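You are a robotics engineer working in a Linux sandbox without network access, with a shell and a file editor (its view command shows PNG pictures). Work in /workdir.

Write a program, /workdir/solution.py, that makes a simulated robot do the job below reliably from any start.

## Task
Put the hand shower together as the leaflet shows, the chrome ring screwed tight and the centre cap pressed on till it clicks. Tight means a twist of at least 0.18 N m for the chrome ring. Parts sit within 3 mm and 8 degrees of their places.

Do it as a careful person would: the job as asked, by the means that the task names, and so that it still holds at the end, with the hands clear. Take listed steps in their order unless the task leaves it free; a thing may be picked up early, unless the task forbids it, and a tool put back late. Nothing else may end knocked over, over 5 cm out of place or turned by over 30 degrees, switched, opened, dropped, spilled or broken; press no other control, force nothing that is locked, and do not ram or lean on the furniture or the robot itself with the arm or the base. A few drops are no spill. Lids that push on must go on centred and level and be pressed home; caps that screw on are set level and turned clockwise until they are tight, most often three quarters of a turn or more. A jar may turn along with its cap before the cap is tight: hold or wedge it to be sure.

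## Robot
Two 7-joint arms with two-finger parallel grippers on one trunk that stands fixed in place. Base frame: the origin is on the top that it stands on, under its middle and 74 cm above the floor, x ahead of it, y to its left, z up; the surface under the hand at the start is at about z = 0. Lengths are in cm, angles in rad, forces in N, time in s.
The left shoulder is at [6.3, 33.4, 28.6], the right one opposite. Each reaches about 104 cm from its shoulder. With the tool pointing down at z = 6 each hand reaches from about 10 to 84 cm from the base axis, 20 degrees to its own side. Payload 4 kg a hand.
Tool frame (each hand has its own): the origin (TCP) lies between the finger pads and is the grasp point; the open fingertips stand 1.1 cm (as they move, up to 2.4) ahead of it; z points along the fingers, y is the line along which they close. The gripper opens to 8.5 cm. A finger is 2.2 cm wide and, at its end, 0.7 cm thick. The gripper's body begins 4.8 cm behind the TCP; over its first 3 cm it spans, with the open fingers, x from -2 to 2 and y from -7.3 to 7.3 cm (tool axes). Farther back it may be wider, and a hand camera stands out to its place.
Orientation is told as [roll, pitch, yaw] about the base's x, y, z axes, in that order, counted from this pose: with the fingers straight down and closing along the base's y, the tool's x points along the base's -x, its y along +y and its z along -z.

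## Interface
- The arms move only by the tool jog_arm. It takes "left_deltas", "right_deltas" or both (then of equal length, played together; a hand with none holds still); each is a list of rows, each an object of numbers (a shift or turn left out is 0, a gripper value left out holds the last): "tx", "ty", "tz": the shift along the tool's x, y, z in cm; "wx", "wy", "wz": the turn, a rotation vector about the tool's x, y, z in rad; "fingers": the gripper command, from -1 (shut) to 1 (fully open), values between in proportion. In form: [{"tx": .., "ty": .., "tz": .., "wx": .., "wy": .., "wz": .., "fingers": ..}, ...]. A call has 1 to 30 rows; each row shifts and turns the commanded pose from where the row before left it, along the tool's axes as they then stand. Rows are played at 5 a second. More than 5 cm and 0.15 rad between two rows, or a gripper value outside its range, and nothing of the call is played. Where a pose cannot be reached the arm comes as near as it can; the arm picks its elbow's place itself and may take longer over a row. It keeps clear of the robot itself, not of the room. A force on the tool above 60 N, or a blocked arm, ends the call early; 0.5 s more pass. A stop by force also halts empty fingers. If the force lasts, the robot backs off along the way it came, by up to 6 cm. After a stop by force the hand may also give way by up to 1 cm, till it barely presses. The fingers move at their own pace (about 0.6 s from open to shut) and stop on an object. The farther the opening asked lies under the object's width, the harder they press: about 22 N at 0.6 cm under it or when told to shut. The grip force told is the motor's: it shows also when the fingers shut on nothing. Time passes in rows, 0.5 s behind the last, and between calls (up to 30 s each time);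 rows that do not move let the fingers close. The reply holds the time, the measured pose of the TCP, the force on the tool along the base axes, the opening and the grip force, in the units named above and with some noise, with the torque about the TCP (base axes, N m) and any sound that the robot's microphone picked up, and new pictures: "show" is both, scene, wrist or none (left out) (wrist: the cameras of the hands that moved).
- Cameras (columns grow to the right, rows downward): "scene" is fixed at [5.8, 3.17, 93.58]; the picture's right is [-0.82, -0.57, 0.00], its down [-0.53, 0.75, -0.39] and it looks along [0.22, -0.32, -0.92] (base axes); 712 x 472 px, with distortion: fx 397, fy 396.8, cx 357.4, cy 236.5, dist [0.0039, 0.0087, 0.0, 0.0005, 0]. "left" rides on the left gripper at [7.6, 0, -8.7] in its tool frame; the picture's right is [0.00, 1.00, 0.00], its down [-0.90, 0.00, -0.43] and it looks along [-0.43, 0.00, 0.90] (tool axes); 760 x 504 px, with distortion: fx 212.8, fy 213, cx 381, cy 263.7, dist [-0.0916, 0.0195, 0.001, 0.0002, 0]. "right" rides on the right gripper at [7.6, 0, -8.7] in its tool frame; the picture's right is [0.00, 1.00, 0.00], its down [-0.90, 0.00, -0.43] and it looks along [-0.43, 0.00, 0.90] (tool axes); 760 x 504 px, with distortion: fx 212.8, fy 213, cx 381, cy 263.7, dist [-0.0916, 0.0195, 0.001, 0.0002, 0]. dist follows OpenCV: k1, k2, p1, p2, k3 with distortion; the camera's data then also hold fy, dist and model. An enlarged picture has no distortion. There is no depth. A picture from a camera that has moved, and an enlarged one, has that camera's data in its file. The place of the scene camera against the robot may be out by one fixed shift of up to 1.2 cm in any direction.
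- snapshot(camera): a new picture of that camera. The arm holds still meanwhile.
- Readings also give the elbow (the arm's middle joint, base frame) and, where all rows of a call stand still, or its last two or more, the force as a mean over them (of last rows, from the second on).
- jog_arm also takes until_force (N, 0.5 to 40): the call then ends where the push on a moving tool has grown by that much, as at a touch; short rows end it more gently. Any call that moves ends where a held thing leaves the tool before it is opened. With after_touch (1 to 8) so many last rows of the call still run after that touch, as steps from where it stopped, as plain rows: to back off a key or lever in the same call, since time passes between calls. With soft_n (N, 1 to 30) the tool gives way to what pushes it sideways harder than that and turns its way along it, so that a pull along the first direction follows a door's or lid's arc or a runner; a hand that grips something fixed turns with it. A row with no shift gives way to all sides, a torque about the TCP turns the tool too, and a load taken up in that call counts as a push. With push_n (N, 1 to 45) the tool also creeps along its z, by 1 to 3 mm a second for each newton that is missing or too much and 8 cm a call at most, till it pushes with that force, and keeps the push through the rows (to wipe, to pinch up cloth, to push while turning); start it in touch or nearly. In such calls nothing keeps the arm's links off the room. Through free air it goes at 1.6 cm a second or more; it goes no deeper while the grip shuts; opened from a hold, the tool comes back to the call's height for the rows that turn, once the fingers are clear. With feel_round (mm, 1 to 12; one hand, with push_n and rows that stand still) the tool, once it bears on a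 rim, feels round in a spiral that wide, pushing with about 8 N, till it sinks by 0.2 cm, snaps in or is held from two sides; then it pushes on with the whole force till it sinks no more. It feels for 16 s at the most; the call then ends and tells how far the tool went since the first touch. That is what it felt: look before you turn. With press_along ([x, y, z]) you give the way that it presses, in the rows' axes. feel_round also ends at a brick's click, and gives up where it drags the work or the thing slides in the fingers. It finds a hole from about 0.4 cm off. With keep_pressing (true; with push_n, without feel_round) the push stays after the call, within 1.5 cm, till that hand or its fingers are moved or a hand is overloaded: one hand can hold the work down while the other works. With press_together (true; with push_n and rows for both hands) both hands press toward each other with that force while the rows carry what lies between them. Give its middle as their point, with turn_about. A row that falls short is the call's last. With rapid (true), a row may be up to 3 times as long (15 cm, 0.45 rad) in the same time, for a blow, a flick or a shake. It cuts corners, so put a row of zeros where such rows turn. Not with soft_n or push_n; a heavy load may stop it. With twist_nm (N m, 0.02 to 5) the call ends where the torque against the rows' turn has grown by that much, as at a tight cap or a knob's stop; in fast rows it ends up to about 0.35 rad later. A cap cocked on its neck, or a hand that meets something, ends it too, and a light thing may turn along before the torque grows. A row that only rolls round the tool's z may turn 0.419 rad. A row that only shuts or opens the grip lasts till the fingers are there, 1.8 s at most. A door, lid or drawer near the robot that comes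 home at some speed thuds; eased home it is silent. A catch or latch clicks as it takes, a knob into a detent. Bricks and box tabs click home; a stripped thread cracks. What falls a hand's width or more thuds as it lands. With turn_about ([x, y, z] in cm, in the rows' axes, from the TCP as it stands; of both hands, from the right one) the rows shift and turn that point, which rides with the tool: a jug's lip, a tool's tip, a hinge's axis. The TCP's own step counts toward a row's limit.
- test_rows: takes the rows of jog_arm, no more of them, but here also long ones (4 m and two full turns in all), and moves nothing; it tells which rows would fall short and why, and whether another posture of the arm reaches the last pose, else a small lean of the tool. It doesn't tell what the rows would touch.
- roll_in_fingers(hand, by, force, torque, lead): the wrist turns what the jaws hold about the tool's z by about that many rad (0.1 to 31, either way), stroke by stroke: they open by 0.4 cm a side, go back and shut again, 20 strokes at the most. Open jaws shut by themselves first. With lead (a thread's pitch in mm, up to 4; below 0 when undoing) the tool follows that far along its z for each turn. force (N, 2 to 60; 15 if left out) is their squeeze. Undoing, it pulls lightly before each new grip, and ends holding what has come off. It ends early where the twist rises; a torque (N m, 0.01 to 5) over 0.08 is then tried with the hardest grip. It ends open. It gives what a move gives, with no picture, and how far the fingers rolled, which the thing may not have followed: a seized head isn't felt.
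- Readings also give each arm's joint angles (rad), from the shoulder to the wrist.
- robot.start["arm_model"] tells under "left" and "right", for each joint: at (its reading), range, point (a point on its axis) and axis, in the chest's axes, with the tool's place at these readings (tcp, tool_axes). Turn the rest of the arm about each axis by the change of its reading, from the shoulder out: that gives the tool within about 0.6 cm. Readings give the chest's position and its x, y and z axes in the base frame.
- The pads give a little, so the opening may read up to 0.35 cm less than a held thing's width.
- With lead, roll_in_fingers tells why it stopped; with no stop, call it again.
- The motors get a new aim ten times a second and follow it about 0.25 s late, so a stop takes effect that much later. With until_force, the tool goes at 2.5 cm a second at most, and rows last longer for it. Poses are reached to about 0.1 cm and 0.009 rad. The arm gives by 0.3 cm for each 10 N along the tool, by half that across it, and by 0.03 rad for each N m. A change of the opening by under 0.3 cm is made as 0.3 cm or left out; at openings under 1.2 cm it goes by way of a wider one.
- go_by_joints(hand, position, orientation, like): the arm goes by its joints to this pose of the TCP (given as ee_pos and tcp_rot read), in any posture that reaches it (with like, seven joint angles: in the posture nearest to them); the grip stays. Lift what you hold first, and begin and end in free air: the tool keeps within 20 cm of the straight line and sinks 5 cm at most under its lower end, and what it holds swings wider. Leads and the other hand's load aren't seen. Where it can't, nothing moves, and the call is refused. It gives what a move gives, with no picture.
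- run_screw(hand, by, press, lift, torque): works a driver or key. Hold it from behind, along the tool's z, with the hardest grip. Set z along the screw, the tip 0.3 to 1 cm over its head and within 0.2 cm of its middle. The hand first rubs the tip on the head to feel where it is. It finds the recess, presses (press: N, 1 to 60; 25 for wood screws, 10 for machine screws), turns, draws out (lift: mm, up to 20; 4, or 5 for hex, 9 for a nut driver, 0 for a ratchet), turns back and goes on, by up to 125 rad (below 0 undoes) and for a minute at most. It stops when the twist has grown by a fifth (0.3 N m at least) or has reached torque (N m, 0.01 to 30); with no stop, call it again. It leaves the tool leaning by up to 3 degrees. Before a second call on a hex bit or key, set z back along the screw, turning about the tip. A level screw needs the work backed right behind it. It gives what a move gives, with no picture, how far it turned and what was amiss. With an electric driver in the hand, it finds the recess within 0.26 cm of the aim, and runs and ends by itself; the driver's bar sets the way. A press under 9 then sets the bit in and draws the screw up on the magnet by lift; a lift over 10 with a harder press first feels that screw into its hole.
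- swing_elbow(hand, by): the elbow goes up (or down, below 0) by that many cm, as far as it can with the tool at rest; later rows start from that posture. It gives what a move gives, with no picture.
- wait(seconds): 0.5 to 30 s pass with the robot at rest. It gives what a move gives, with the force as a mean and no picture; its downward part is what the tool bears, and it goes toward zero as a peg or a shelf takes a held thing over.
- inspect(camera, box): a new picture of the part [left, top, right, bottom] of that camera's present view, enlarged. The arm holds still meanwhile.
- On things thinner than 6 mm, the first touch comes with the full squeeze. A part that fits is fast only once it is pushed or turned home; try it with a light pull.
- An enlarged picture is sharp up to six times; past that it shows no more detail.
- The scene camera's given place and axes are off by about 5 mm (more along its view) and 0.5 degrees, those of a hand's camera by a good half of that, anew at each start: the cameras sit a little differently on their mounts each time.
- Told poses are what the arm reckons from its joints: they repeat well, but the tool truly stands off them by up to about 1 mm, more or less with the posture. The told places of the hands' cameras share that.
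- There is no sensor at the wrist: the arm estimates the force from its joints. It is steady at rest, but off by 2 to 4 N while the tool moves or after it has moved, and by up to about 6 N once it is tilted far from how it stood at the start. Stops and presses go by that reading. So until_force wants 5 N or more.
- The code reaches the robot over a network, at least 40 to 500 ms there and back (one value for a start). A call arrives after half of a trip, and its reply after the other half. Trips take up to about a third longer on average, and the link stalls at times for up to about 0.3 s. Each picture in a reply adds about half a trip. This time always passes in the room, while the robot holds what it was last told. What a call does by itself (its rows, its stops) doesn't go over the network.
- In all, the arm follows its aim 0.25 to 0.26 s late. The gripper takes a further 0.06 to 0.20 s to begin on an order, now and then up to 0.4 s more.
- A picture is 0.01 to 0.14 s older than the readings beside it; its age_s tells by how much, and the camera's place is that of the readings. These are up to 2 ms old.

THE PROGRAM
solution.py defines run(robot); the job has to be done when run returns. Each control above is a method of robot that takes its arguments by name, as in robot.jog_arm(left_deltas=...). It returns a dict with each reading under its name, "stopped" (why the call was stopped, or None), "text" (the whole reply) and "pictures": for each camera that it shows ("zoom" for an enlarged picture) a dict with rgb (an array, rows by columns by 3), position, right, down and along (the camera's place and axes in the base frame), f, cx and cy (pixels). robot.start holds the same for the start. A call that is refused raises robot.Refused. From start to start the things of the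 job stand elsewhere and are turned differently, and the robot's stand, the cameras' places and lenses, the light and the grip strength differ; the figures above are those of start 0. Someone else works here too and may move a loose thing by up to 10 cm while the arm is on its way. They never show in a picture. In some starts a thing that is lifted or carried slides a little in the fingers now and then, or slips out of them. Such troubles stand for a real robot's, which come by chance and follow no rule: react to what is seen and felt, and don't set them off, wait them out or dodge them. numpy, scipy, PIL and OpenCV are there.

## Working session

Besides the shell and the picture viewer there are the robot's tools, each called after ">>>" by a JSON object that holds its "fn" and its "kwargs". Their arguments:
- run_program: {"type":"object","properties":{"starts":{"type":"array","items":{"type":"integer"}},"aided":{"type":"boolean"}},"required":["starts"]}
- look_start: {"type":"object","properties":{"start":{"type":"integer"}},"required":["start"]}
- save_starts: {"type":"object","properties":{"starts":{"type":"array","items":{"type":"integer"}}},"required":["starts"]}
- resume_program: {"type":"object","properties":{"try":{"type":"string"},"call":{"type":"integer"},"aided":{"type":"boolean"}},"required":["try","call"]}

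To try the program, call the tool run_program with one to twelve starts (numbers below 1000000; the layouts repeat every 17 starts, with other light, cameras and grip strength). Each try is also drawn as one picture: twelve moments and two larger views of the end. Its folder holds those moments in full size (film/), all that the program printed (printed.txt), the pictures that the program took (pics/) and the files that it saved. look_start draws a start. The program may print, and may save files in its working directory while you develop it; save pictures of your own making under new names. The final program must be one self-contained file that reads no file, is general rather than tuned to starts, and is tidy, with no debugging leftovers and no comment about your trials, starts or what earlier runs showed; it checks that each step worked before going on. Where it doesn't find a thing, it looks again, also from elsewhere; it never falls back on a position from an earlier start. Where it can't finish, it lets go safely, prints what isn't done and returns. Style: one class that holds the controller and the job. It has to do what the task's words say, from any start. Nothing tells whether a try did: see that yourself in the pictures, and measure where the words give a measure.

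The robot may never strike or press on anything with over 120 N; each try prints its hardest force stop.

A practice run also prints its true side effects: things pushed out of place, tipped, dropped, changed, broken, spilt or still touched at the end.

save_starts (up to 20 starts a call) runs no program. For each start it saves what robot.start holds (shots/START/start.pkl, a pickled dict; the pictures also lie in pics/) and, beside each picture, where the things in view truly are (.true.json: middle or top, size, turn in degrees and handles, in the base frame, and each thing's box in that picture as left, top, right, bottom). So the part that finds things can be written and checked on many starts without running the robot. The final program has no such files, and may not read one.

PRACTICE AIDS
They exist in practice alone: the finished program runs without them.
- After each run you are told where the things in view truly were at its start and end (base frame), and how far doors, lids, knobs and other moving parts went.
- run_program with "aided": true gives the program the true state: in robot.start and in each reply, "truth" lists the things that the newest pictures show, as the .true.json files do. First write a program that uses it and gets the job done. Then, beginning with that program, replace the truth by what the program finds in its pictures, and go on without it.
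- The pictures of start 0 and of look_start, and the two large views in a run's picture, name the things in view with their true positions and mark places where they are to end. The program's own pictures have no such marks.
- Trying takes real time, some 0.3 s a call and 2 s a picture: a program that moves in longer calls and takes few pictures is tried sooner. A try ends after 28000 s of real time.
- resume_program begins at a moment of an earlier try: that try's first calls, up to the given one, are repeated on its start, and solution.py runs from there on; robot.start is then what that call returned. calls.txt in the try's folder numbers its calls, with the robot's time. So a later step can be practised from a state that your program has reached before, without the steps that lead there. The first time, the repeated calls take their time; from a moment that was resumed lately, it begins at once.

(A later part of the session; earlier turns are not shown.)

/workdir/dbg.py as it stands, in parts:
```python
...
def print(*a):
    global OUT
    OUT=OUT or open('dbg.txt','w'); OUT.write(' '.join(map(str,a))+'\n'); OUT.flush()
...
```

View /workdir/runs/052_start142/film.png

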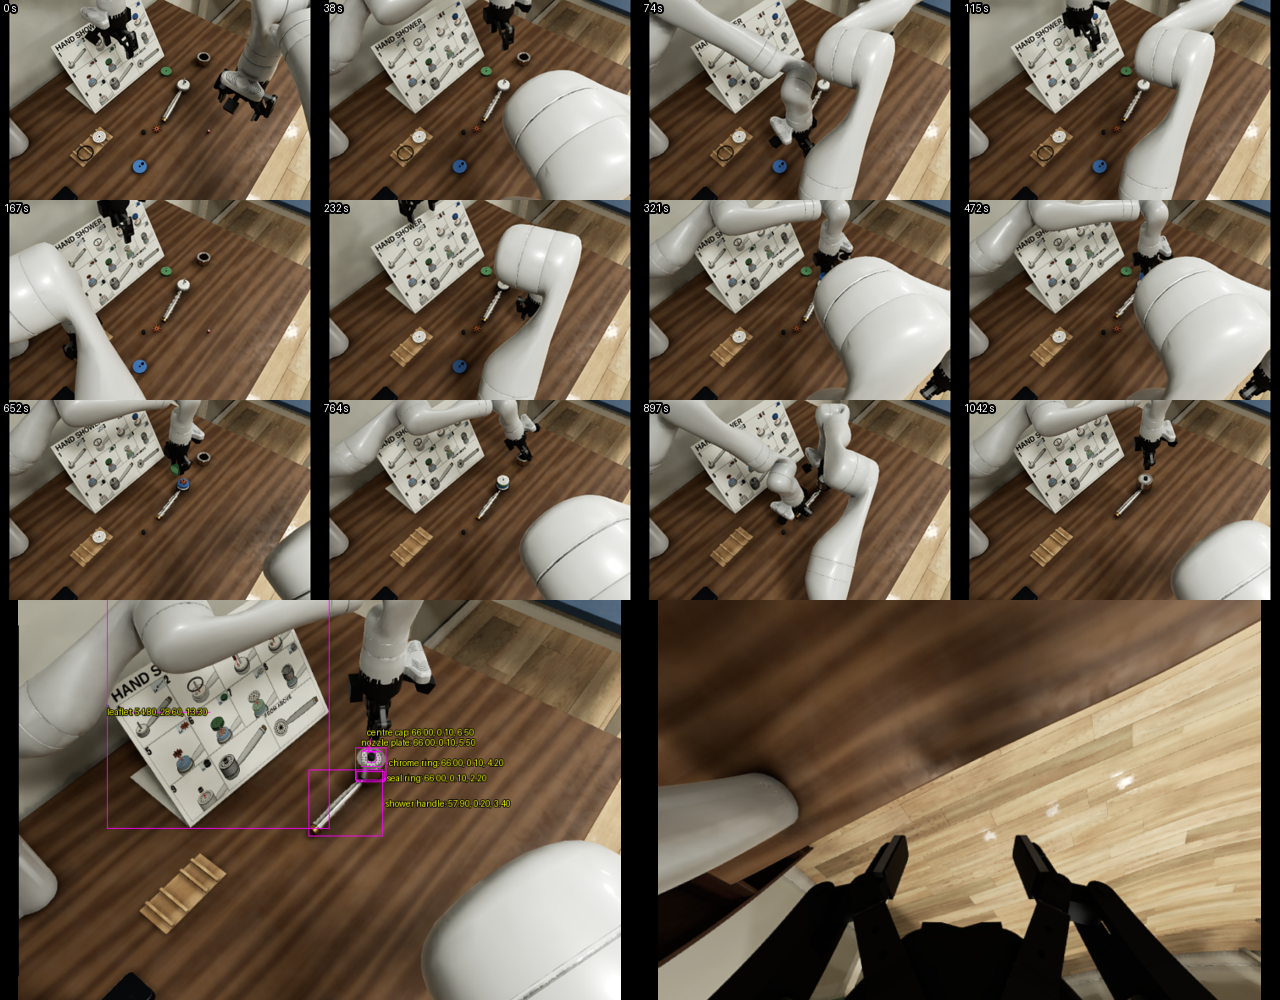

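```bash
cd /workdir && cat stub.py; echo ----; cat dbg.py; echo ----; wc -l runs/052_start142/calls.txt; awk '{print}' runs/052_start142/calls.txt | cut -c1-170 | sed -n 150,330p
```

```text
import sys; sys.path.insert(0,'/workdir')
from dbg import go
def run(robot): go(robot)
----
import sys,pickle,traceback,numpy as np,cv2
sys.path.insert(0,'/workdir')
import main
from main import *
np.set_printoptions(precision=2,suppress=True,linewidth=200)
OUT=None; ELB=[]; CUR=[]
def print(*a):
    global OUT
    OUT=OUT or open('dbg.txt','w'); OUT.write(' '.join(map(str,a))+'\n'); OUT.flush()
def mp(*a):
    e=sys.exc_info()[1]
    if CUR: CUR.append(0); pickle.dump({k:v for k,v in vars(CUR[0]).items() if k not in('robot','log','state','fit') and not callable(v)}|{'start0':CUR[0].robot.start,'state':{k:v for k,v in CUR[0].state.items() if k!='pictures'}},open(f'mishap{len(CUR)-1}.pkl','wb'))
    print('PRINT',*a,'' if e is None else ' < '.join(f'{f.name}:{f.lineno}' for f in traceback.extract_tb(e.__traceback__)[::-1] if 'main' in f.filename))
    if 'Giving' in a[0] or 'CRASH' in a[0]: __import__('builtins').print(*[str(x)[:110] for x in a])
main.print=mp
class Spy:
    def __init__(s,robot): s._r=robot; s.T={}; s.n=0; s.start=robot.start; s.Refused=robot.Refused; s.t=0; s.note(robot.start); s.pics=0
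    def note(s,r):
        for t in r.get('truth',None) or []: s.T[t['name']]=dict(t,at=s.n)
        s.t=r.get('time',s.t)
    def __getattr__(s,k):
        f=getattr(s._r,k)
        def g(**kw):
            r=f(**kw); s.n+=1; s.note(r); s.pics+=len(r.get('pictures') or {})
            if r.get('heard'): print(f'   [{s.n}] HEARD',r['heard'])
            if r.get('stopped') and 'as much as was asked' not in r['stopped']: print(f'   [{s.n}] STOPPED',r['stopped'][:170])
            return r
        return g
class Dbg(ShowerAssembly):
    def __init__(s,robot):
        super().__init__(Spy(robot)); s.log=[]
    def tr(s,name):
        t=s.robot.T.get('shower handle' if name in(HANDLE,'side hole') else name)
        if t is None: return None
        c=np.array(t['centre'],float); a=np.radians(t['yaw'])
        if name in(HANDLE,'side hole'): return np.array([*(c-(8.05+1.35*(name!=HANDLE))*unit(a))[:2],3,a+np.pi]),t
        return np.array([*c[:2],t['foot_top_z'][1]-.2*(name==SEAL),a+np.pi*(name==DISC)]),t
    def cmp(s,name,p):
        q=s.tr(name)
        if q is None or p is None: return ''
        d=p-q[0]; d[3]=np.degrees(wrap(d[3],2*np.pi if name==HANDLE else PARTS[name].period)) if name==HANDLE or name in PARTS and PARTS[name].marks else 0
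        return f'err {d} tilt {q[1]["tilt"]}'+(' (old)' if q[1]['at']<s.robot.n else '')
    def say(s,*a): print(f'[{s.robot.n} t{s.robot.t:.0f}]',*a)
    def shoot(s,hand,box):
        v=super().shoot(hand,box); v.n=s.robot.n; v.hand=hand
        s.log.append(dict(vars(v),rgb=cv2.imencode('.jpg',v.rgb,[1,97])[1],T=dict(s.robot.T),calls=[],by=sys._getframe(2).f_code.co_name+'/'+sys._getframe(1).f_code.co_name)); return v
    def match(s,*a):
        r=super().match(*a); s.scores.append(round(float(r[1]),2)); return r
    scores=[]
    def measure(s,view,part,guess,search,*a,**k):
        by=sys._getframe(1).f_code.co_name; name=part.name
        p=super().measure(view,part,guess,search,*a,**k)
        if by!='measure':
            s.log[-1]['calls'].append((by,part,guess.copy(),search,a,p))
            if by!='calibrate' and not (by=='scan' and p is None and max(s.scores)<.5) or p is None and by!='scan': s.say('  ',by,name,s.scores,p,'moved %.2f'%length((p-guess)[:2]) if p is not None else guess,s.cmp(name,p))
            s.scores=[]
        return p
    def calibrate(s,hand):
        super().calibrate(hand); x=s.camera_error[hand]; s.say('calibrated',hand,x[:3],x[3:6]*1000)
    def truth(s,name):
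        t=s.robot.T.get(name); return t and f"true {t['centre']} tilt {t['tilt']} foot {t['foot_top_z'][0]}"+(' (old)' if t['at']<s.robot.n else '')
    def pose_in_space(s,views,part,guess,eye):
        r=super().pose_in_space(views,part,guess,eye); s.say('  POSE',part.name,'%.2f'%r[0],r[1],r[2],'guess',guess,s.truth(part.name)); return r
    def rescue_plan(s,name,centre,axis,*a):
        r=super().rescue_plan(name,centre,axis,*a); s.say('RESCUE',name,centre,'tilt %.0f'%np.degrees(np.arccos(axis[2])),s.truth(name),'cost %.0f'%r[0],r[1],r[2][2:],'w %.1f end %.2f'%(r[3],r[4][4]),r[5][:2]); return r
    def recover(s,name):
        super().recover(name); s.say('RECOVERED',name,s.place[name],s.truth(name))
    def grasp(s,hand,name,*a):
        try: return super().grasp(hand,name,*a)
        finally: s.t_grip=s.robot.t; s.say('  grasp width',s.state[hand+'_width'])
    def seen_on_seat(s,name):
        r=super().seen_on_seat(name); s.say('  seat',name,r,'' if r else 'NOTSEATED',s.truth(name)); return r
    def find(s,names,near=()):
        s.say('find',list(names)); super().find(names,near)
        for n in names: s.say('  found',n,s.place[n],s.cmp(n,s.place[n]))
    def overlook(s,spot,*a):
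        h=super().overlook(spot,*a); s.say(' overlook',spot,h,s.aim[h]); return h
    def jog(s,hand,rows,**o):
        r=super().jog(hand,rows,**o)
        if s.leaflet is not None:
            el=np.array(r[hand+'_elbow'],float); c=s.body(hand,s.aim[hand][None])[0][0]; m=c[-4]
            ELB.append((hand,s.robot.n,s.aim[hand].copy(),el,m,np.array(r[hand+'_joint angles']),s.wall.copy(),s.measured(hand)[0]))
            if 'short' in r['text'] or 'clear of' in r['text']: s.say('TEXT',s.aim[hand],np.array(r[hand+'_joint angles']),[l for l in r['text'].split('\n') if 'short' in l or 'clear of' in l])
            if s.room_distance(el)<10 and length(el-s.last_el.get(hand,0))>1 or r['stopped'] and 'blocked' in r['stopped']: s.say('      elbow',hand,el,'model',m,'room %.1f'%s.room_distance(el),'aim',s.aim[hand],np.array(r[hand+'_joint angles'])); s.last_el[hand]=el
        return r
    last_el={}
    def map_room(s,v):
        r=super().map_room(v); s.say('room',r,s.leaflet,s.wall); return r
    def parking(s,hand,k):
        for p in super().parking(hand,k): s.say(' parking',hand,p); yield p
    def take(s,hand,name,grip):
        s.say('take',hand,name,grip); super().take(hand,name,grip); s.t_grip=s.robot.t; s.say(' took',s.held[hand].grip,s.held[hand].width,s.aim[hand],s.state[hand+'_ft_force'])
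    def set_down(s,hand,goal):
        s.say('set_down',hand,goal); super().set_down(hand,goal)
    def measure_load(s,hand):
        g=s.held[hand].grip.copy(); super().measure_load(hand); s.say(' load change',s.held[hand].grip-g)
    def lower(s,hand,to,*a):
        z=super().lower(hand,to,*a); s.say('   lower to %.2f got %.2f'%(to,z),s.state[hand+'_ft_force'],'TOUCH' if s.state['stopped'] else ''); return z
    def press(s,hand,rows,**o):
        r=super().press(hand,rows,**o); s.say('   press',o.get('push_n'),s.aim[hand],s.state[hand+'_ft_force'],s.state[hand+'_wrist_torque'],s.state[hand+'_width']); return r
    def free_hands(s):
        s.say('free_hands',{k:(t['centre'],t['tilt'],t['yaw']) for k,t in s.robot.T.items() if t['tilt']>3}); super().free_hands()
    def fit(s,name):
        s.say('=== fit',name); super().fit(name)
        T=s.robot.T; h=T['shower handle']['yaw']
        s.say('TURNS after',name,'handle',h,{k.split()[-1]:round(float(np.degrees(wrap(np.radians(T[k]['yaw']-h),PARTS[k].period)))) for k in (DISC,WHEEL,CHAMBER,PLATE) if k in s.done+[name]},'z',T[name]['centre'][2],'tilt',T[name]['tilt'])
    def straighten(s,hand):
        m=s.body(hand,s.aim[hand][None])[0][0,-4]; a=length(m-s.state[hand+'_elbow']); q=s.state[hand+'_joint angles'][2]; t=s.robot.t; n=s.robot.n
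        super().straighten(hand); s.say('     straighten',hand,'%.1f -> %.1f q3 %.2f -> %.2f dt %.1f calls %d'%(a,length(m-s.state[hand+'_elbow']),q,s.state[hand+'_joint angles'][2],s.robot.t-t,s.robot.n-n),s.measured(hand)[0]-s.aim[hand][:3])
    def check_load(s,hand):
        if s.held[hand] and 'left the tool' in (s.state['stopped'] or ''): s.say('SLIP',s.held[hand].name,s.aim[hand],'since grip %.1f s'%(s.robot.t-s.t_grip))
        super().check_load(hand)
def go(robot,fn=None):
    global OUT
    OUT=None; ELB.clear(); d=Dbg(robot); CUR[:]=[d]
    try: (fn or Dbg.run)(d)
    except Exception as e: d.say(' < '.join(f'{f.name}:{f.lineno}' for f in traceback.extract_tb(e.__traceback__)[::-1] if 'main' in f.filename)); main.print('CRASH',repr(e))
    d.say('end; pictures',d.robot.pics)
    pickle.dump(d.log,open('log.pkl','wb')); pickle.dump(ELB,open('elb.pkl','wb'))
def resume(robot,run,k,fn=None):
    M=pickle.load(open(f'/workdir/runs/{run}/mishap{k}.pkl','rb')); now=robot.start
    class R:
        Refused=robot.Refused; start=M.pop('start0',None) or pickle.load(open(f'/workdir/shots/{run.split("start")[1]}/start.pkl','rb'))
        def __getattr__(s,k): return getattr(robot,k)
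    def rest(s):
        vars(s).update(M); s.state.update(now); s.robot.note(now); s.free_hands()
        if fn: return fn(s)
        for name in STEPS[len(s.done):]:
            s.insist(s.fit,name)
            if name==RING: s.insist(s.screw_ring)
            s.done.append(name)
    go(R(),rest)
----
524 runs/052_start142/calls.txt
150 255.1 s jog_arm
151 256.2 s jog_arm
152 258.3 s jog_arm
153 261.3 s jog_arm
154 272.0 s jog_arm
155 273.3 s jog_arm
156 274.8 s jog_arm
157 276.3 s jog_arm
158 278.6 s jog_arm
159 279.1 s inspect
160 282.9 s jog_arm
161 285.0 s jog_arm
162 288.4 s jog_arm
163 289.8 s jog_arm
164 291.3 s jog_arm
165 291.8 s inspect
166 294.0 s jog_arm
167 294.5 s inspect
168 296.9 s jog_arm
169 298.2 s jog_arm
170 299.9 s jog_arm
171 301.2 s jog_arm
172 304.7 s jog_arm
173 306.3 s jog_arm
174 306.7 s inspect
175 309.0 s jog_arm
176 309.5 s inspect
177 311.1 s jog_arm
178 312.2 s jog_arm
179 313.4 s jog_arm
180 314.5 s jog_arm
181 315.7 s jog_arm
182 318.1 s jog_arm
183 321.1 s jog_arm
184 333.1 s jog_arm
185 350.7 s jog_arm
186 352.3 s jog_arm
187 353.8 s jog_arm
188 355.1 s jog_arm
189 358.6 s jog_arm
190 359.7 s jog_arm
191 364.7 s jog_arm
192 366.6 s jog_arm
193 368.0 s jog_arm
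194 369.3 s jog_arm
195 372.8 s jog_arm
196 374.1 s jog_arm
197 374.6 s inspect
198 376.5 s jog_arm
199 376.9 s inspect
200 380.4 s jog_arm
201 382.2 s jog_arm
202 382.7 s inspect
203 385.2 s jog_arm
204 385.6 s inspect
205 388.4 s jog_arm
206 388.9 s inspect
207 392.6 s jog_arm
208 394.9 s go_by_joints
209 396.2 s jog_arm
210 396.7 s inspect
211 403.6 s jog_arm
212 405.4 s jog_arm
213 407.6 s go_by_joints
214 409.2 s jog_arm
215 409.6 s inspect
216 411.9 s jog_arm
217 412.4 s inspect
218 414.8 s jog_arm
219 416.1 s jog_arm
220 418.0 s jog_arm
221 419.3 s jog_arm
222 422.8 s jog_arm
223 423.2 s inspect
224 425.6 s jog_arm
225 426.0 s inspect
226 427.7 s jog_arm
227 428.8 s jog_arm
228 430.0 s jog_arm
229 431.1 s jog_arm
230 432.4 s jog_arm
231 434.8 s jog_arm
232 437.8 s jog_arm
233 454.9 s jog_arm
234 472.1 s jog_arm
235 473.5 s jog_arm
236 475.6 s jog_arm
237 477.0 s jog_arm
238 480.4 s jog_arm
239 484.4 s jog_arm
240 487.0 s jog_arm
241 488.3 s jog_arm
242 490.1 s jog_arm
243 493.5 s jog_arm
244 493.9 s inspect
245 495.9 s jog_arm
246 496.4 s inspect
247 499.5 s jog_arm
248 501.0 s jog_arm
249 501.6 s inspect
250 504.2 s jog_arm
251 504.6 s inspect
252 508.1 s jog_arm
253 509.6 s jog_arm
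254 510.0 s inspect
255 513.0 s jog_arm
256 515.0 s go_by_joints
257 518.4 s jog_arm
258 519.7 s jog_arm
259 520.4 s inspect
260 525.6 s jog_arm
261 527.1 s jog_arm
262 527.6 s inspect
263 529.8 s jog_arm
264 530.3 s inspect
265 532.7 s jog_arm
266 534.1 s jog_arm
267 535.2 s jog_arm
268 536.8 s jog_arm
269 538.3 s jog_arm
270 540.9 s jog_arm
271 541.4 s inspect
272 543.8 s jog_arm
273 544.2 s inspect
274 545.9 s jog_arm
275 547.0 s jog_arm
276 548.3 s jog_arm
277 549.4 s jog_arm
278 550.6 s jog_arm
279 553.1 s jog_arm
280 556.2 s jog_arm
281 569.7 s jog_arm
282 571.0 s jog_arm
283 572.4 s jog_arm
284 573.9 s jog_arm
285 575.3 s jog_arm
286 575.7 s inspect
287 577.6 s jog_arm
288 578.1 s inspect
289 581.7 s jog_arm
290 583.1 s jog_arm
291 583.5 s inspect
292 585.8 s jog_arm
293 586.2 s inspect
294 588.6 s jog_arm
295 589.9 s jog_arm
296 591.1 s jog_arm
297 592.2 s jog_arm
298 593.8 s jog_arm
299 595.1 s jog_arm
300 598.3 s jog_arm
301 598.9 s inspect
302 601.3 s jog_arm
303 601.8 s inspect
304 603.4 s jog_arm
305 604.5 s jog_arm
306 605.8 s jog_arm
307 606.9 s jog_arm
308 609.3 s jog_arm
309 612.3 s jog_arm
310 618.5 s jog_arm
311 619.8 s jog_arm
312 621.2 s jog_arm
313 623.4 s jog_arm
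314 625.6 s jog_arm
315 626.1 s inspect
316 628.1 s jog_arm
317 628.6 s inspect
318 632.4 s jog_arm
319 634.3 s jog_arm
320 637.1 s jog_arm
321 638.6 s jog_arm
322 639.0 s inspect
323 641.3 s jog_arm
324 641.7 s inspect
325 644.3 s jog_arm
326 645.6 s jog_arm
327 647.7 s jog_arm
328 649.0 s jog_arm
329 652.5 s jog_arm
330 655.0 s jog_arm
```

```bash
cd /workdir && ls runs/052_start142/pics | head -150 | tr '\n' ' '; cat rep3.py; cat mont.py
```

```text
000_left.json 000_left.png 000_right.json 000_right.png 000_scene.json 000_scene.png 012_zoom.json 012_zoom.png 013_zoom.json 013_zoom.png 014_zoom.json 014_zoom.png 015_zoom.json 015_zoom.png 016_zoom.json 016_zoom.png 017_zoom.json 017_zoom.png 018_zoom.json 018_zoom.png 020_zoom.json 020_zoom.png 021_zoom.json 021_zoom.png 022_zoom.json 022_zoom.png 023_zoom.json 023_zoom.png 024_zoom.json 024_zoom.png 025_zoom.json 025_zoom.png 030_zoom.json 030_zoom.png 037_zoom.json 037_zoom.png 038_zoom.json 038_zoom.png 040_zoom.json 040_zoom.png 041_zoom.json 041_zoom.png 045_zoom.json 045_zoom.png 046_zoom.json 046_zoom.png 047_zoom.json 047_zoom.png 054_zoom.json 054_zoom.png 058_zoom.json 058_zoom.png 060_zoom.json 060_zoom.png 065_zoom.json 065_zoom.png 068_zoom.json 068_zoom.png 070_zoom.json 070_zoom.png 077_zoom.json 077_zoom.png 080_zoom.json 080_zoom.png 082_zoom.json 082_zoom.png 092_zoom.json 092_zoom.png 095_zoom.json 095_zoom.png 097_zoom.json 097_zoom.png 101_zoom.json 101_zoom.png 103_zoom.json 103_zoom.png 105_zoom.json 105_zoom.png 111_zoom.json 111_zoom.png 114_zoom.json 114_zoom.png 116_zoom.json 116_zoom.png 122_zoom.json 122_zoom.png 124_zoom.json 124_zoom.png 143_zoom.json 143_zoom.png 145_zoom.json 145_zoom.png 153_zoom.json 153_zoom.png 167_zoom.json 167_zoom.png 169_zoom.json 169_zoom.png 176_zoom.json 176_zoom.png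 178_zoom.json 178_zoom.png 192_zoom.json 192_zoom.png 199_zoom.json 199_zoom.png 201_zoom.json 201_zoom.png 209_zoom.json 209_zoom.png 211_zoom.json 211_zoom.png 235_zoom.json 235_zoom.png 237_zoom.json 237_zoom.png 240_zoom.json 240_zoom.png 242_zoom.json 242_zoom.png 244_zoom.json 244_zoom.png 249_zoom.json 249_zoom.png 254_zoom.json 254_zoom.png 257_zoom.json 257_zoom.png 263_zoom.json 263_zoom.png 265_zoom.json 265_zoom.png 286_zoom.json 286_zoom.png 288_zoom.json 288_zoom.png 292_zoom.json 292_zoom.png 294_zoom.json 294_zoom.png 297_zoom.json 297_zoom.png 302_zoom.json 302_zoom.png 306_zoom.json 306_zoom.png 308_zoom.json 308_zoom.png 315_zoom.json 315_zoom.png import sys,glob,re
for d in sorted(glob.glob(f'/workdir/runs/{sys.argv[1]}_*'),key=lambda d:int(d.split('start')[1])):
    L=open(d+'/dbg.txt').read().split('\n'); out=[]
    for l in L:
        l=re.sub(r'\s+',' ',l)
        if 'PRINT' in l: out.append(re.sub(r'PRINT (Mishap: )?(the )?','',l.split(' < ')[0]).replace('slipped out of the fingers','slip').replace('is no longer','no longer').replace(' in the fingers','')[:110])
        elif 'RESCUE' in l: out.append('R(%s t%s c%s)'%(l.split('RESCUE')[1].split()[1],re.search(r'tilt (\d+)',l).group(1),re.search(r'cost (\d+)',l).group(1)))
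        elif 'TEXT' in l or 'blocked' in l or 'force on the tool' in l and 'STOPPED' in l: out.append('!!'+l[:130])
        elif 'TURNS after centre' in l: out.append('T'+str([int(x) for x in re.findall(r"': (-?\d+)",l)]))
        m=re.search(r'elbow.*room ([\d.]+)',l)
        if m and float(m.group(1))<8: out.append('elbow '+m.group(1))
    print(d.split('start')[1],L[-2].split(' end')[0],'; '.join(out[:int(sys.argv[2]) if len(sys.argv)>2 else 14]))
import cv2,numpy as np,sys,glob,os
def mont(files,out,cols=2,w=712,gamma=1.0):
    ims=[]
    for x in files:
        im=cv2.imread(x) if isinstance(x,str) else x
        h=int(w*2/3)
        s=min(w/im.shape[1],h/im.shape[0])
        im=cv2.resize(im,None,fx=s,fy=s,interpolation=cv2.INTER_AREA if s<1 else cv2.INTER_CUBIC)
        c=np.zeros((h,w,3),np.uint8); c[:min(h,im.shape[0]),:min(w,im.shape[1])]=im[:h,:w]
        if gamma!=1: c=(255*(c/255.)**gamma).astype(np.uint8)
        if isinstance(x,str): cv2.putText(c,os.path.basename(x)[:-4],(4,16),0,0.55,(0,255,255),1)
        ims.append(c)
    while len(ims)%cols: ims.append(ims[0]*0)
    cv2.imwrite(out,np.vstack([np.hstack(ims[i:i+cols]) for i in range(0,len(ims),cols)]))
if __name__=='__main__':
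    cols=int(sys.argv[1]); w=int(sys.argv[2]); g=float(sys.argv[3])
    mont(sys.argv[4:],'/workdir/v/a.png',cols,w,g)
```

```bash
cd /workdir && P=runs/052_start142/pics; python3 mont.py 4 400 0.8 $P/176_zoom.png $P/178_zoom.png $P/192_zoom.png $P/199_zoom.png $P/201_zoom.png $P/209_zoom.png $P/211_zoom.png $P/235_zoom.png $P/237_zoom.png $P/240_zoom.png $P/257_zoom.png $P/263_zoom.png $P/265_zoom.png $P/286_zoom.png $P/288_zoom.png $P/294_zoom.png; ls $P | grep png | tail -45 | tr '\n' ' '
```

```text
294_zoom.png 297_zoom.png 302_zoom.png 306_zoom.png 308_zoom.png 315_zoom.png 317_zoom.png 331_zoom.png 333_zoom.png 336_zoom.png 339_zoom.png 347_zoom.png 349_zoom.png 362_zoom.png 364_zoom.png 369_zoom.png 371_zoom.png 379_zoom.png 381_zoom.png 391_zoom.png 393_zoom.png 400_zoom.png 402_zoom.png 410_zoom.png 412_zoom.png 425_zoom.png 427_zoom.png 433_zoom.png 435_zoom.png 453_zoom.png 455_zoom.png 464_zoom.png 466_zoom.png 474_zoom.png 476_zoom.png 479_zoom.png 480_zoom.png 482_zoom.png 496_zoom.png 550_zoom.png 552_zoom.png 559_zoom.png 561_zoom.png 569_zoom.png 571_zoom.png 
```

View /workdir/v/a.png

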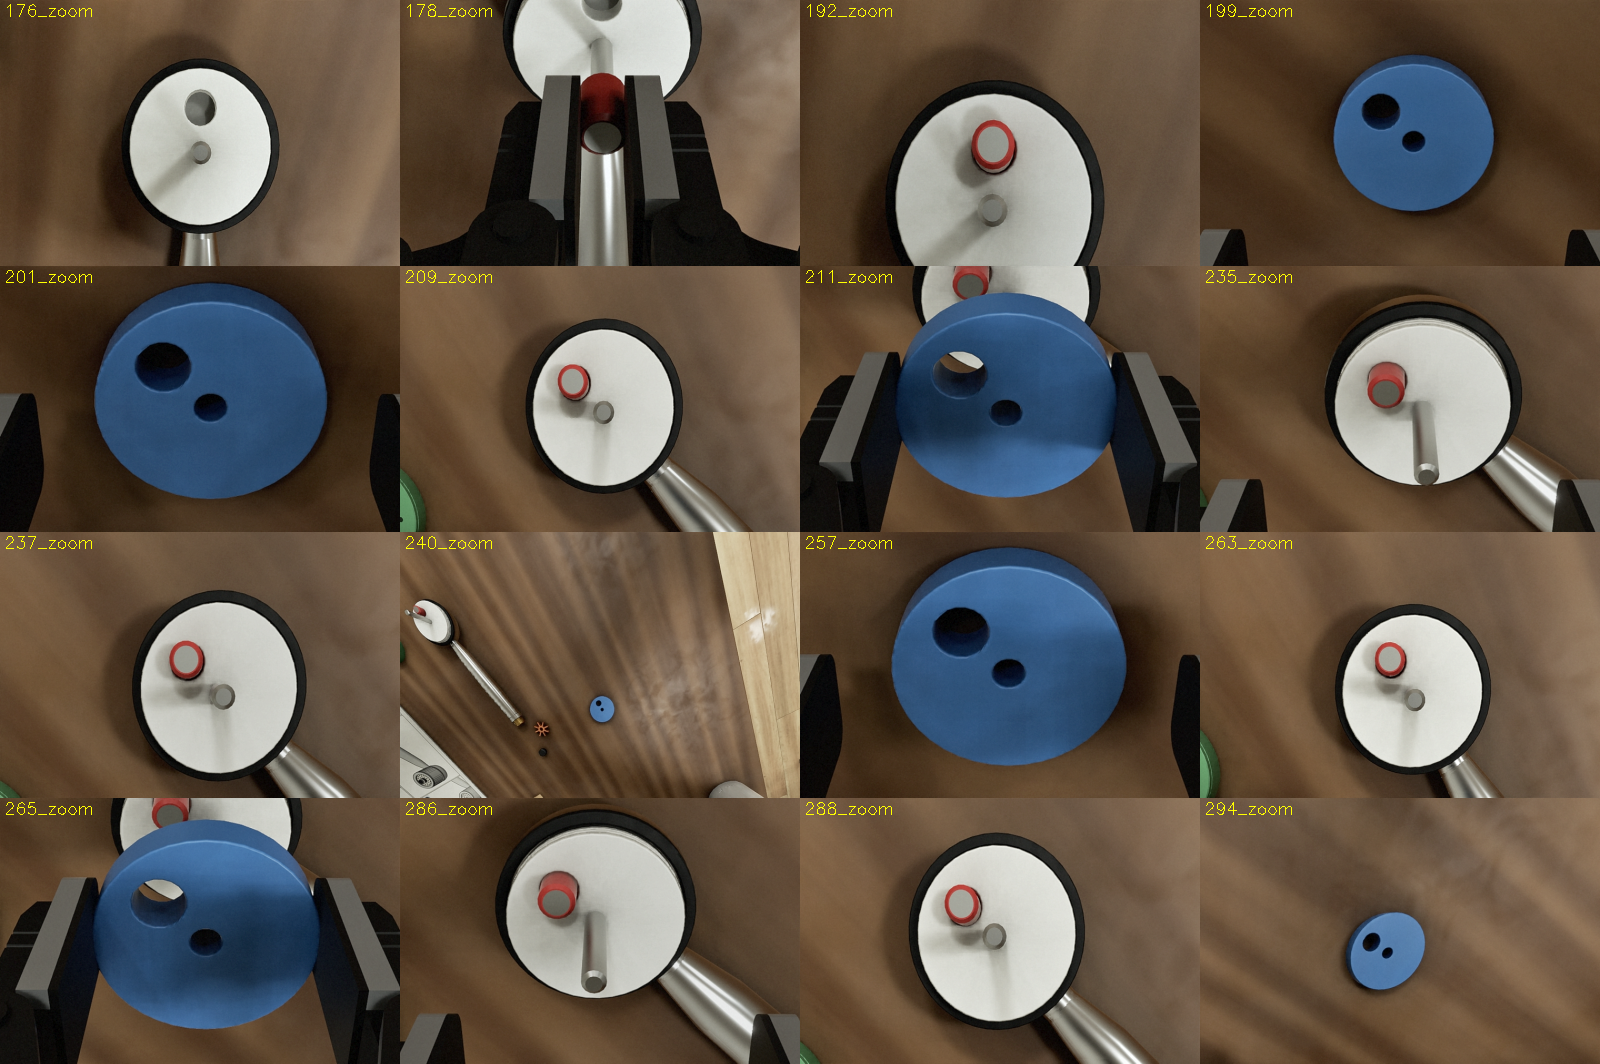

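```bash
cd /workdir && cp stub.py solution.py
```

```text
(no output)
```

>>> {"fn": "run_program", "kwargs": {"starts": [142], "aided": true}}

```text
start 142: the program ran to its end; ended at 783 s after 426 calls; force stops 0; side effects: none; picture: runs/053_start142/film.png
truly, at the start (base frame, cm): shower handle middle [57.6, -1.2, 3.4], turned -168.0 degrees; seal ring middle [19.4, 10.3, 1.3], turned -2.0 degrees; inlet strainer middle [54.2, -19.3, 0.8], turned 145.0 degrees; diverter disc middle [27.8, -7.9, 0.5], turned 174.0 degrees; pulse wheel middle [43.0, -3.2, 0.5], turned 83.0 degrees; spray chamber middle [68.0, 11.4, 0.7], turned -106.0 degrees; nozzle plate middle [27.0, 11.0, 1.4], turned 0.0 degrees; chrome ring middle [83.4, 2.1, 1.8], turned -40.0 degrees; centre cap middle [38.9, -0.2, 0.6], turned 13.0 degrees; leaflet middle [54.8, 28.6, 13.3], turned -3.0 degrees
truly, at the end (base frame, cm): shower handle middle [58.7, -1.0, 3.4], turned -171.0 degrees; seal ring middle [66.7, 0.3, 2.2], turned -3.0 degrees; inlet strainer middle [68.0, 0.5, 3.1], turned 121.0 degrees; diverter disc middle [66.7, 0.3, 3.5], turned -170.0 degrees; pulse wheel middle [66.7, 0.3, 4.5], turned 112.0 degrees; spray chamber middle [66.7, 0.3, 4.7], turned 15.0 degrees; nozzle plate middle [66.7, 0.3, 5.5], turned 17.0 degrees; chrome ring middle [66.7, 0.3, 4.2], turned -82.0 degrees; centre cap middle [66.7, 0.3, 6.5], turned 5.0 degrees; leaflet middle [54.8, 28.6, 13.3], turned -3.0 degrees
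```

```bash
cd /workdir && cp main.py solution.py; d=$(ls -d runs/*_start142 | tail -1); echo $d; grep -n "calibrated" $d/dbg.txt; sed -n '/=== fit inlet/,/=== fit spray/p' $d/dbg.txt | cut -c1-230 | head -120
```

```text
runs/053_start142
56:[65 t111] calibrated left [-0.14  0.21  0.24] [ 0.63 -1.27 -2.26]
78:[93 t164] calibrated right [-0.04  0.01 -0.15] [-0.18  4.35 -0.33]
[127 t225] === fit inlet strainer
[127 t225] take right inlet strainer [0.   0.   1.68 0.26 0.  ]
[130 t231]      straighten right 9.0 -> 0.6 q3 0.57 -> -0.00 dt 3.6 calls 2 [0. 0. 0.]
[132 t233]    sight inlet strainer [0.98] [ 54.32 -19.31   1.65   0.  ] moved 0.05 err [ 0.12 -0.01 -0.05  0.  ] tilt 0
[135 t238]    lower to 3.43 got 3.37 [-0.3, 1.6, 1.4] 
[137 t241]   grasp width 0.99
[137 t241]  took [-0.05  0.    1.63  0.26  0.  ] 0.99 [ 54.32 -19.31   3.33   0.26   0.  ] [0.4, 2.0, 1.8]
[140 t245]    locate_head handle [0.98, 1.0] [65.63  0.39  3.    0.2 ] moved 0.05 err [ 0.16 -0.08  0.   -0.51] tilt 0
[140 t245]    locate_head side hole [0.99] [66.97  0.67  3.    0.  ] moved 0.01 err [ 0.17 -0.09  0.    0.  ] tilt 0
[142 t248]    measure_load inlet strainer [0.71] [66.86  0.64  8.91 -0.06] moved 0.08 err [ 0.06 -0.06  0.01  0.  ] tilt 0
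[142 t248]  load change [-0.18  0.03  0.07  0.    0.  ]
[148 t257]    lower to 5.27 got 6.30 [0.8, 2.2, 2.0] TOUCH
[149 t260]    press 8 [67.26  0.75  6.29  0.2   0.  ] [-1.1, 1.2, 8.7] [-0.35, 0.22, -0.08] 0.99
   [150] STOPPED stopped in row 10 (right hand): it sank and bears again, or is held from two sides; the commanded pose is now the measured one
[150 t276]    press 8 [67.1   0.47  5.51  0.2   0.  ] [-1.0, 1.4, 2.4] [-0.21, -0.14, -0.06] 0.99
[155 t282]    lies_flat inlet strainer [0.97] [67.1   0.47  3.97  0.2 ] moved 0.24 err [ 0.2  -0.03 -0.03  0.  ] tilt 0
[155 t282]   seat inlet strainer True  true [66.9, 0.5, 3.1] tilt 0 foot 2.3
[155 t282] TURNS after inlet strainer handle -168.0 {} z 3.1 tilt 0
[155 t282] === fit diverter disc
[155 t282] take left diverter disc [0.   0.   1.26 5.5  0.  ]
[155 t282]  parking right [ 41.  -47.8  22.   -1.9   0. ]
[161 t295]    <genexpr> side hole [0.99, 0.98] [29.14 -8.08  1.    0.  ] moved 0.04 err [-37.75  -8.53  -2.     0.  ] tilt 0
[161 t295]    sight diverter disc [] [27.8  -7.93  1.   -0.11] moved 0.17 err [ 0.   -0.03  0.   -0.39] tilt 0
[164 t300]    lower to 2.36 got 2.36 [-0.6, 0.7, -0.3] 
[166 t303]   grasp width 4.8
[166 t303]  took [-0.01  0.    1.29  5.5   0.  ] 4.8 [27.8  -7.93  2.26 -0.9   0.  ] [-0.8, 0.5, 0.1]
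[170 t310]    locate_head handle [0.99, 1.0] [65.63  0.13  3.    0.2 ] moved 0.26 err [ 0.06 -0.04  0.   -0.49] tilt 0
[170 t310]    locate_head inlet strainer [0.97] [66.96  0.42  4.    0.  ] moved 0.02 err [ 0.06 -0.08  0.    0.  ] tilt 0
[172 t312]    <genexpr> side hole [0.94, 0.9] [66.97  0.42  8.35  0.  ] moved 0.50 err [ 0.08 -0.03  5.35  0.  ] tilt 0
[172 t312]    measure_load diverter disc [] [65.65  0.13  8.35 -6.06] moved 0.04 err [ 0.05 -0.07 -0.05 -0.34] tilt 0
[172 t312]  load change [-0.11 -0.05 -0.01 -0.01  0.  ]
[174 t317]    lower to 4.88 got 8.91 [-1.2, 1.2, 0.8] TOUCH
[175 t320]    press 8 [65.77  0.02  8.81 -0.58  0.  ] [-1.8, 2.2, 7.4] [-0.16, -0.08, 0.2] 4.8
   [176] STOPPED stopped in row 10 (left hand): it sank and bears again, or is held from two sides; the commanded pose is now the measured one
[176 t324]    press 8 [65.71  0.05  5.21 -0.58  0.  ] [-0.3, 0.1, -1.9] [-0.16, -0.03, 0.2] 4.8
[183 t332]    <genexpr> side hole [0.98, 0.99] [67.08  0.32  4.    0.  ] moved 0.01 err [ 0.05 -0.08  1.    0.  ] tilt 0
[183 t332]    lies_flat diverter disc [] [65.75  0.04  4.    0.21] moved 0.16 err [ 0.05 -0.06  0.   -0.03] tilt 0
[183 t332]    <genexpr> side hole [1.0, 0.99] [67.08  0.3   4.    0.  ] moved 0.01 err [ 0.05 -0.1   1.    0.  ] tilt 0
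[183 t332]    lies_flat diverter disc [] [65.75  0.02  4.    0.2 ] moved 0.16 err [ 0.05 -0.08  0.   -0.36] tilt 0
[183 t332]   seat diverter disc True  true [65.7, 0.1, 3.5] tilt 0 foot 3.0
[183 t332] TURNS after diverter disc handle -169.0 {'disc': 1} z 3.5 tilt 0
[183 t332] === fit pulse wheel
[183 t332] take left pulse wheel [0.   0.   1.61 5.89 0.  ]
[186 t336]    sight pulse wheel [0.88] [43.06 -3.23  0.9  -0.12] moved 0.20 err [ 0.06 -0.03 -0.    0.  ] tilt 0
[189 t342]    lower to 2.61 got 2.61 [-1.2, -0.3, -1.0] 
[191 t345]   grasp width 2.85
[191 t345]  took [0.02 0.   1.62 5.89 0.  ] 2.85 [43.06 -3.23  2.51 -0.51  0.  ] [-0.9, -0.2, -0.7]
[194 t350]    locate_head handle [0.78, 1.0] [65.75  0.03  4.    0.21] moved 0.00 err [ 0.05 -0.11  1.    1.21] tilt 0
[194 t350]    locate_head inlet strainer [0.98] [67.05  0.32  4.    0.  ] moved 0.02 err [ 0.05 -0.08  0.    0.  ] tilt 0
[196 t352]    measure_load pulse wheel [0.7] [65.72 -0.05  8.14 -6.11] moved 0.01 err [ 0.02 -0.05 -0.06 -3.  ] tilt 0
[196 t352]  load change [-0.13 -0.03 -0.01  0.04  0.  ]
[199 t358]    lower to 6.11 got 9.21 [-0.8, 0.2, -1.5] TOUCH
[200 t361]    press 8 [65.9  -0.03  9.2  -0.13  0.  ] [-2.5, 1.6, 7.9] [0.01, 0.09, 0.08] 2.85
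   [201] STOPPED stopped in row 10 (left hand): it sank and bears again, or is held from two sides; the commanded pose is now the measured one
[201 t366]    press 8 [65.81 -0.06  6.51 -0.13  0.  ] [-0.6, -1.2, 0.2] [0.2, -0.08, 0.27] 2.85
[208 t374]    lies_flat pulse wheel [0.52] [65.92 -0.1   4.9   0.26] moved 0.21 err [ 0.02 -0.    0.   -0.  ] tilt 0
[208 t374]    lies_flat pulse wheel [0.82] [65.89 -0.13  4.9   0.26] moved 0.21 err [-0.01 -0.03  0.   -0.  ] tilt 0
[208 t374]   seat pulse wheel True  true [65.9, -0.1, 4.5] tilt 0 foot 4.0
[208 t374] TURNS after pulse wheel handle -171.0 {'disc': 2, 'wheel': 6} z 4.5 tilt 0
[208 t374] === fit spray chamber
```

```bash
cd /workdir && cmp main.py solution.py && echo "solution.py = main.py" && cat > rep_feel.py <<'EOF'
import glob,re,sys,collections
n=collections.Counter(); f=collections.Counter(); per={}
for d in sorted(glob.glob('/workdir/runs/0[45]*_start*')):
    if int(d.split('/')[-1][:3])<int(sys.argv[1]): continue
    try: L=open(d+'/dbg.txt').read().split('\n')
    except OSError: continue
    cur=None; state=0; cal=[]
    for l in L:
        if '=== fit' in l: cur=l.split('=== fit ')[1].strip()
        if 'calibrated' in l: cal.append(re.sub(r'\s+',' ',l.split('calibrated')[1]))
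        if 'load change' in l: state=1; n[cur]+=1; lc=re.sub(r'\s+',' ',l.split('load change')[1])
        elif state==1 and 'press 8' in l: state=2
        elif state==2 and 'press 8' in l: state=3; f[cur]+=1; per.setdefault(d.split('/')[-1],[]).append(cur.split()[-1])
        elif 'seat ' in l or 'PRINT' in l: state=0
        if 'above its seat' in l: per.setdefault(d.split('/')[-1],[]).append('!!'+l[14:60])
print({k:(f[k],n[k]) for k in n})
for k,v in per.items(): print(k,int(k.split('start')[1])%17,v)
EOF
python3 rep_feel.py 42
```

```text
solution.py = main.py
{'seal ring': (0, 53), 'inlet strainer': (10, 50), 'diverter disc': (27, 43), 'pulse wheel': (26, 42), 'spray chamber': (25, 43), 'nozzle plate': (31, 47), 'chrome ring': (2, 38), 'centre cap': (0, 37)}
042_start58 7 ['disc']
042_start59 8 ['strainer', 'disc', 'wheel', 'chamber', 'plate']
042_start60 9 ['wheel', 'chamber', 'plate']
042_start61 10 ['disc', 'wheel', 'chamber', 'plate']
042_start62 11 ['strainer', 'wheel', 'chamber', 'plate']
044_start100 15 ['disc', 'wheel', 'chamber', 'plate']
044_start102 0 ['strainer', 'disc', 'plate']
044_start104 2 ['disc', 'wheel', 'chamber', 'chamber', 'plate']
044_start107 5 ['disc', 'wheel', 'plate']
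046_start112 10 ['disc', 'wheel', 'chamber', 'plate']
046_start113 11 ['strainer', 'disc', 'wheel']
046_start114 12 ['disc', 'wheel', 'chamber', 'plate', 'ring']
046_start115 13 ['disc', 'wheel', 'chamber', 'plate']
046_start116 14 ['disc', 'plate']
046_start118 16 ['disc', 'wheel', 'plate']
046_start119 0 ['plate']
046_start120 1 ['wheel', 'plate']
046_start121 2 ['plate']
046_start122 3 ['wheel', 'chamber', 'plate']
046_start63 12 ['disc', 'wheel', 'chamber', 'plate']
048_start117 15 ['wheel', 'chamber', 'plate']
048_start123 4 ['strainer', 'wheel', 'chamber']
048_start124 5 ['disc', 'wheel', 'chamber', 'plate', 'ring']
048_start126 7 ['disc', 'wheel', 'chamber', 'plate']
048_start127 8 ['strainer', 'chamber']
048_start128 9 ['disc']
048_start129 10 ['disc']
048_start130 11 ['disc', 'wheel', 'chamber', 'plate']
048_start131 12 ['wheel']
048_start132 13 ['strainer', 'disc', 'wheel', 'chamber', 'plate', 'plate', 'plate', 'plate', 'plate']
048_start83 15 ['disc']
049_start3 3 ['disc', 'chamber']
049_start4 4 ['disc']
049_start7 7 ['chamber']
050_start132 13 ['disc', 'wheel', 'plate']
050_start2 2 ['plate']
050_start3 3 ['disc', 'plate']
050_start4 4 ['wheel', 'chamber']
050_start5 5 ['strainer', 'disc']
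050_start6 6 ['strainer', 'wheel', 'chamber']
050_start7 7 ['chamber']
053_start142 6 ['strainer', 'disc', 'wheel', 'chamber', 'plate']
```

```bash
cd /workdir && cat > rep_feel2.py <<'EOF'
import glob,re,sys,collections,numpy as np
np.set_printoptions(precision=3,suppress=True)
R=collections.defaultdict(list); LC=collections.defaultdict(list)
vec=lambda s: np.array(re.search(r'\[([^\]]*)\]',s).group(1).split(),float)
for d in sorted(glob.glob('/workdir/runs/0[45]*_start*')):
    if int(d.split('/')[-1][:3])<42: continue
    try: L=open(d+'/dbg.txt').read().split('\n')
    except OSError: continue
    cur=None; state=0
    for l in L:
        if '=== fit' in l: cur=l.split('=== fit ')[1].strip()
        if ' take ' in l: hand=l.split(' take ')[1].split()[0]
        if 'load change' in l: state=1; lc=vec(l.split('load change')[1]); LC[cur].append([*lc[:3],0])
        elif state==1 and 'press 8' in l: state=2; a=vec(l.split('press 8')[1])
        elif state==2 and 'press 8' in l:
            state=3; b=vec(l.split('press 8')[1]); dd=(b-a)[:2]; h=a[3]
            sh=np.array([6.3,33.4*(1 if hand=='left' else -1)]); o=a[:2]-sh; o/=np.linalg.norm(o)
            R[cur].append([dd@[np.cos(h),np.sin(h)],dd@[np.sin(h),-np.cos(h)],dd@o,dd@[-o[1],o[0]]*(1 if hand=='left' else -1),*lc[:2]]); LC[cur][-1][3]=1
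        elif 'seat ' in l or 'PRINT' in l: state=0
for k,v in R.items():
    v=np.array(v); print(k,len(v),'tool x,y / radial,tangential mean',v[:,:4].mean(0),'sd',v[:,:4].std(0))
for k,v in LC.items():
    v=np.array(v); 
    if v[:,3].any(): print(k,'load change felt',v[v[:,3]==1,:3].mean(0),v[v[:,3]==1,:3].std(0),'direct',v[v[:,3]==0,:3].mean(0),v[v[:,3]==0,:3].std(0))
EOF
python3 rep_feel2.py
```

```text
diverter disc 27 tool x,y / radial,tangential mean [ 0.031 -0.001  0.032  0.013] sd [0.067 0.086 0.078 0.075]
inlet strainer 10 tool x,y / radial,tangential mean [-0.108 -0.045 -0.168  0.023] sd [0.18  0.174 0.169 0.137]
pulse wheel 26 tool x,y / radial,tangential mean [-0.055  0.021 -0.057 -0.024] sd [0.105 0.094 0.102 0.096]
spray chamber 25 tool x,y / radial,tangential mean [-0.059  0.01  -0.052 -0.001] sd [0.101 0.076 0.1   0.082]
nozzle plate 31 tool x,y / radial,tangential mean [-0.066  0.02  -0.082  0.004] sd [0.125 0.095 0.119 0.091]
chrome ring 2 tool x,y / radial,tangential mean [ 0.052 -0.037  0.043  0.056] sd [0.011 0.04  0.015 0.026]
inlet strainer load change felt [-0.041 -0.     0.004] [0.061 0.06  0.035] direct [0.006 0.016 0.004] [0.071 0.041 0.026]
diverter disc load change felt [0.    0.013 0.013] [0.125 0.043 0.021] direct [ 0.023 -0.001  0.001] [0.05  0.041 0.024]
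pulse wheel load change felt [-0.065  0.013  0.006] [0.074 0.05  0.03 ] direct [0.047 0.007 0.016] [0.071 0.046 0.015]
spray chamber load change felt [-0.088  0.005  0.016] [0.074 0.045 0.025] direct [0.014 0.016 0.018] [0.083 0.044 0.024]
nozzle plate load change felt [-0.069  0.006  0.008] [0.058 0.038 0.026] direct [0.008 0.007 0.003] [0.065 0.037 0.015]
chrome ring load change felt [-0.135  0.035  0.02 ] [0.105 0.035 0.01 ] direct [-0.044  0.003  0.01 ] [0.075 0.043 0.028]
```

```bash
cd /workdir && cmp main.py solution.py && cmp runs/052_start142/solution.py solution.py && echo "same file as run 052"
```

```text
same file as run 052
```

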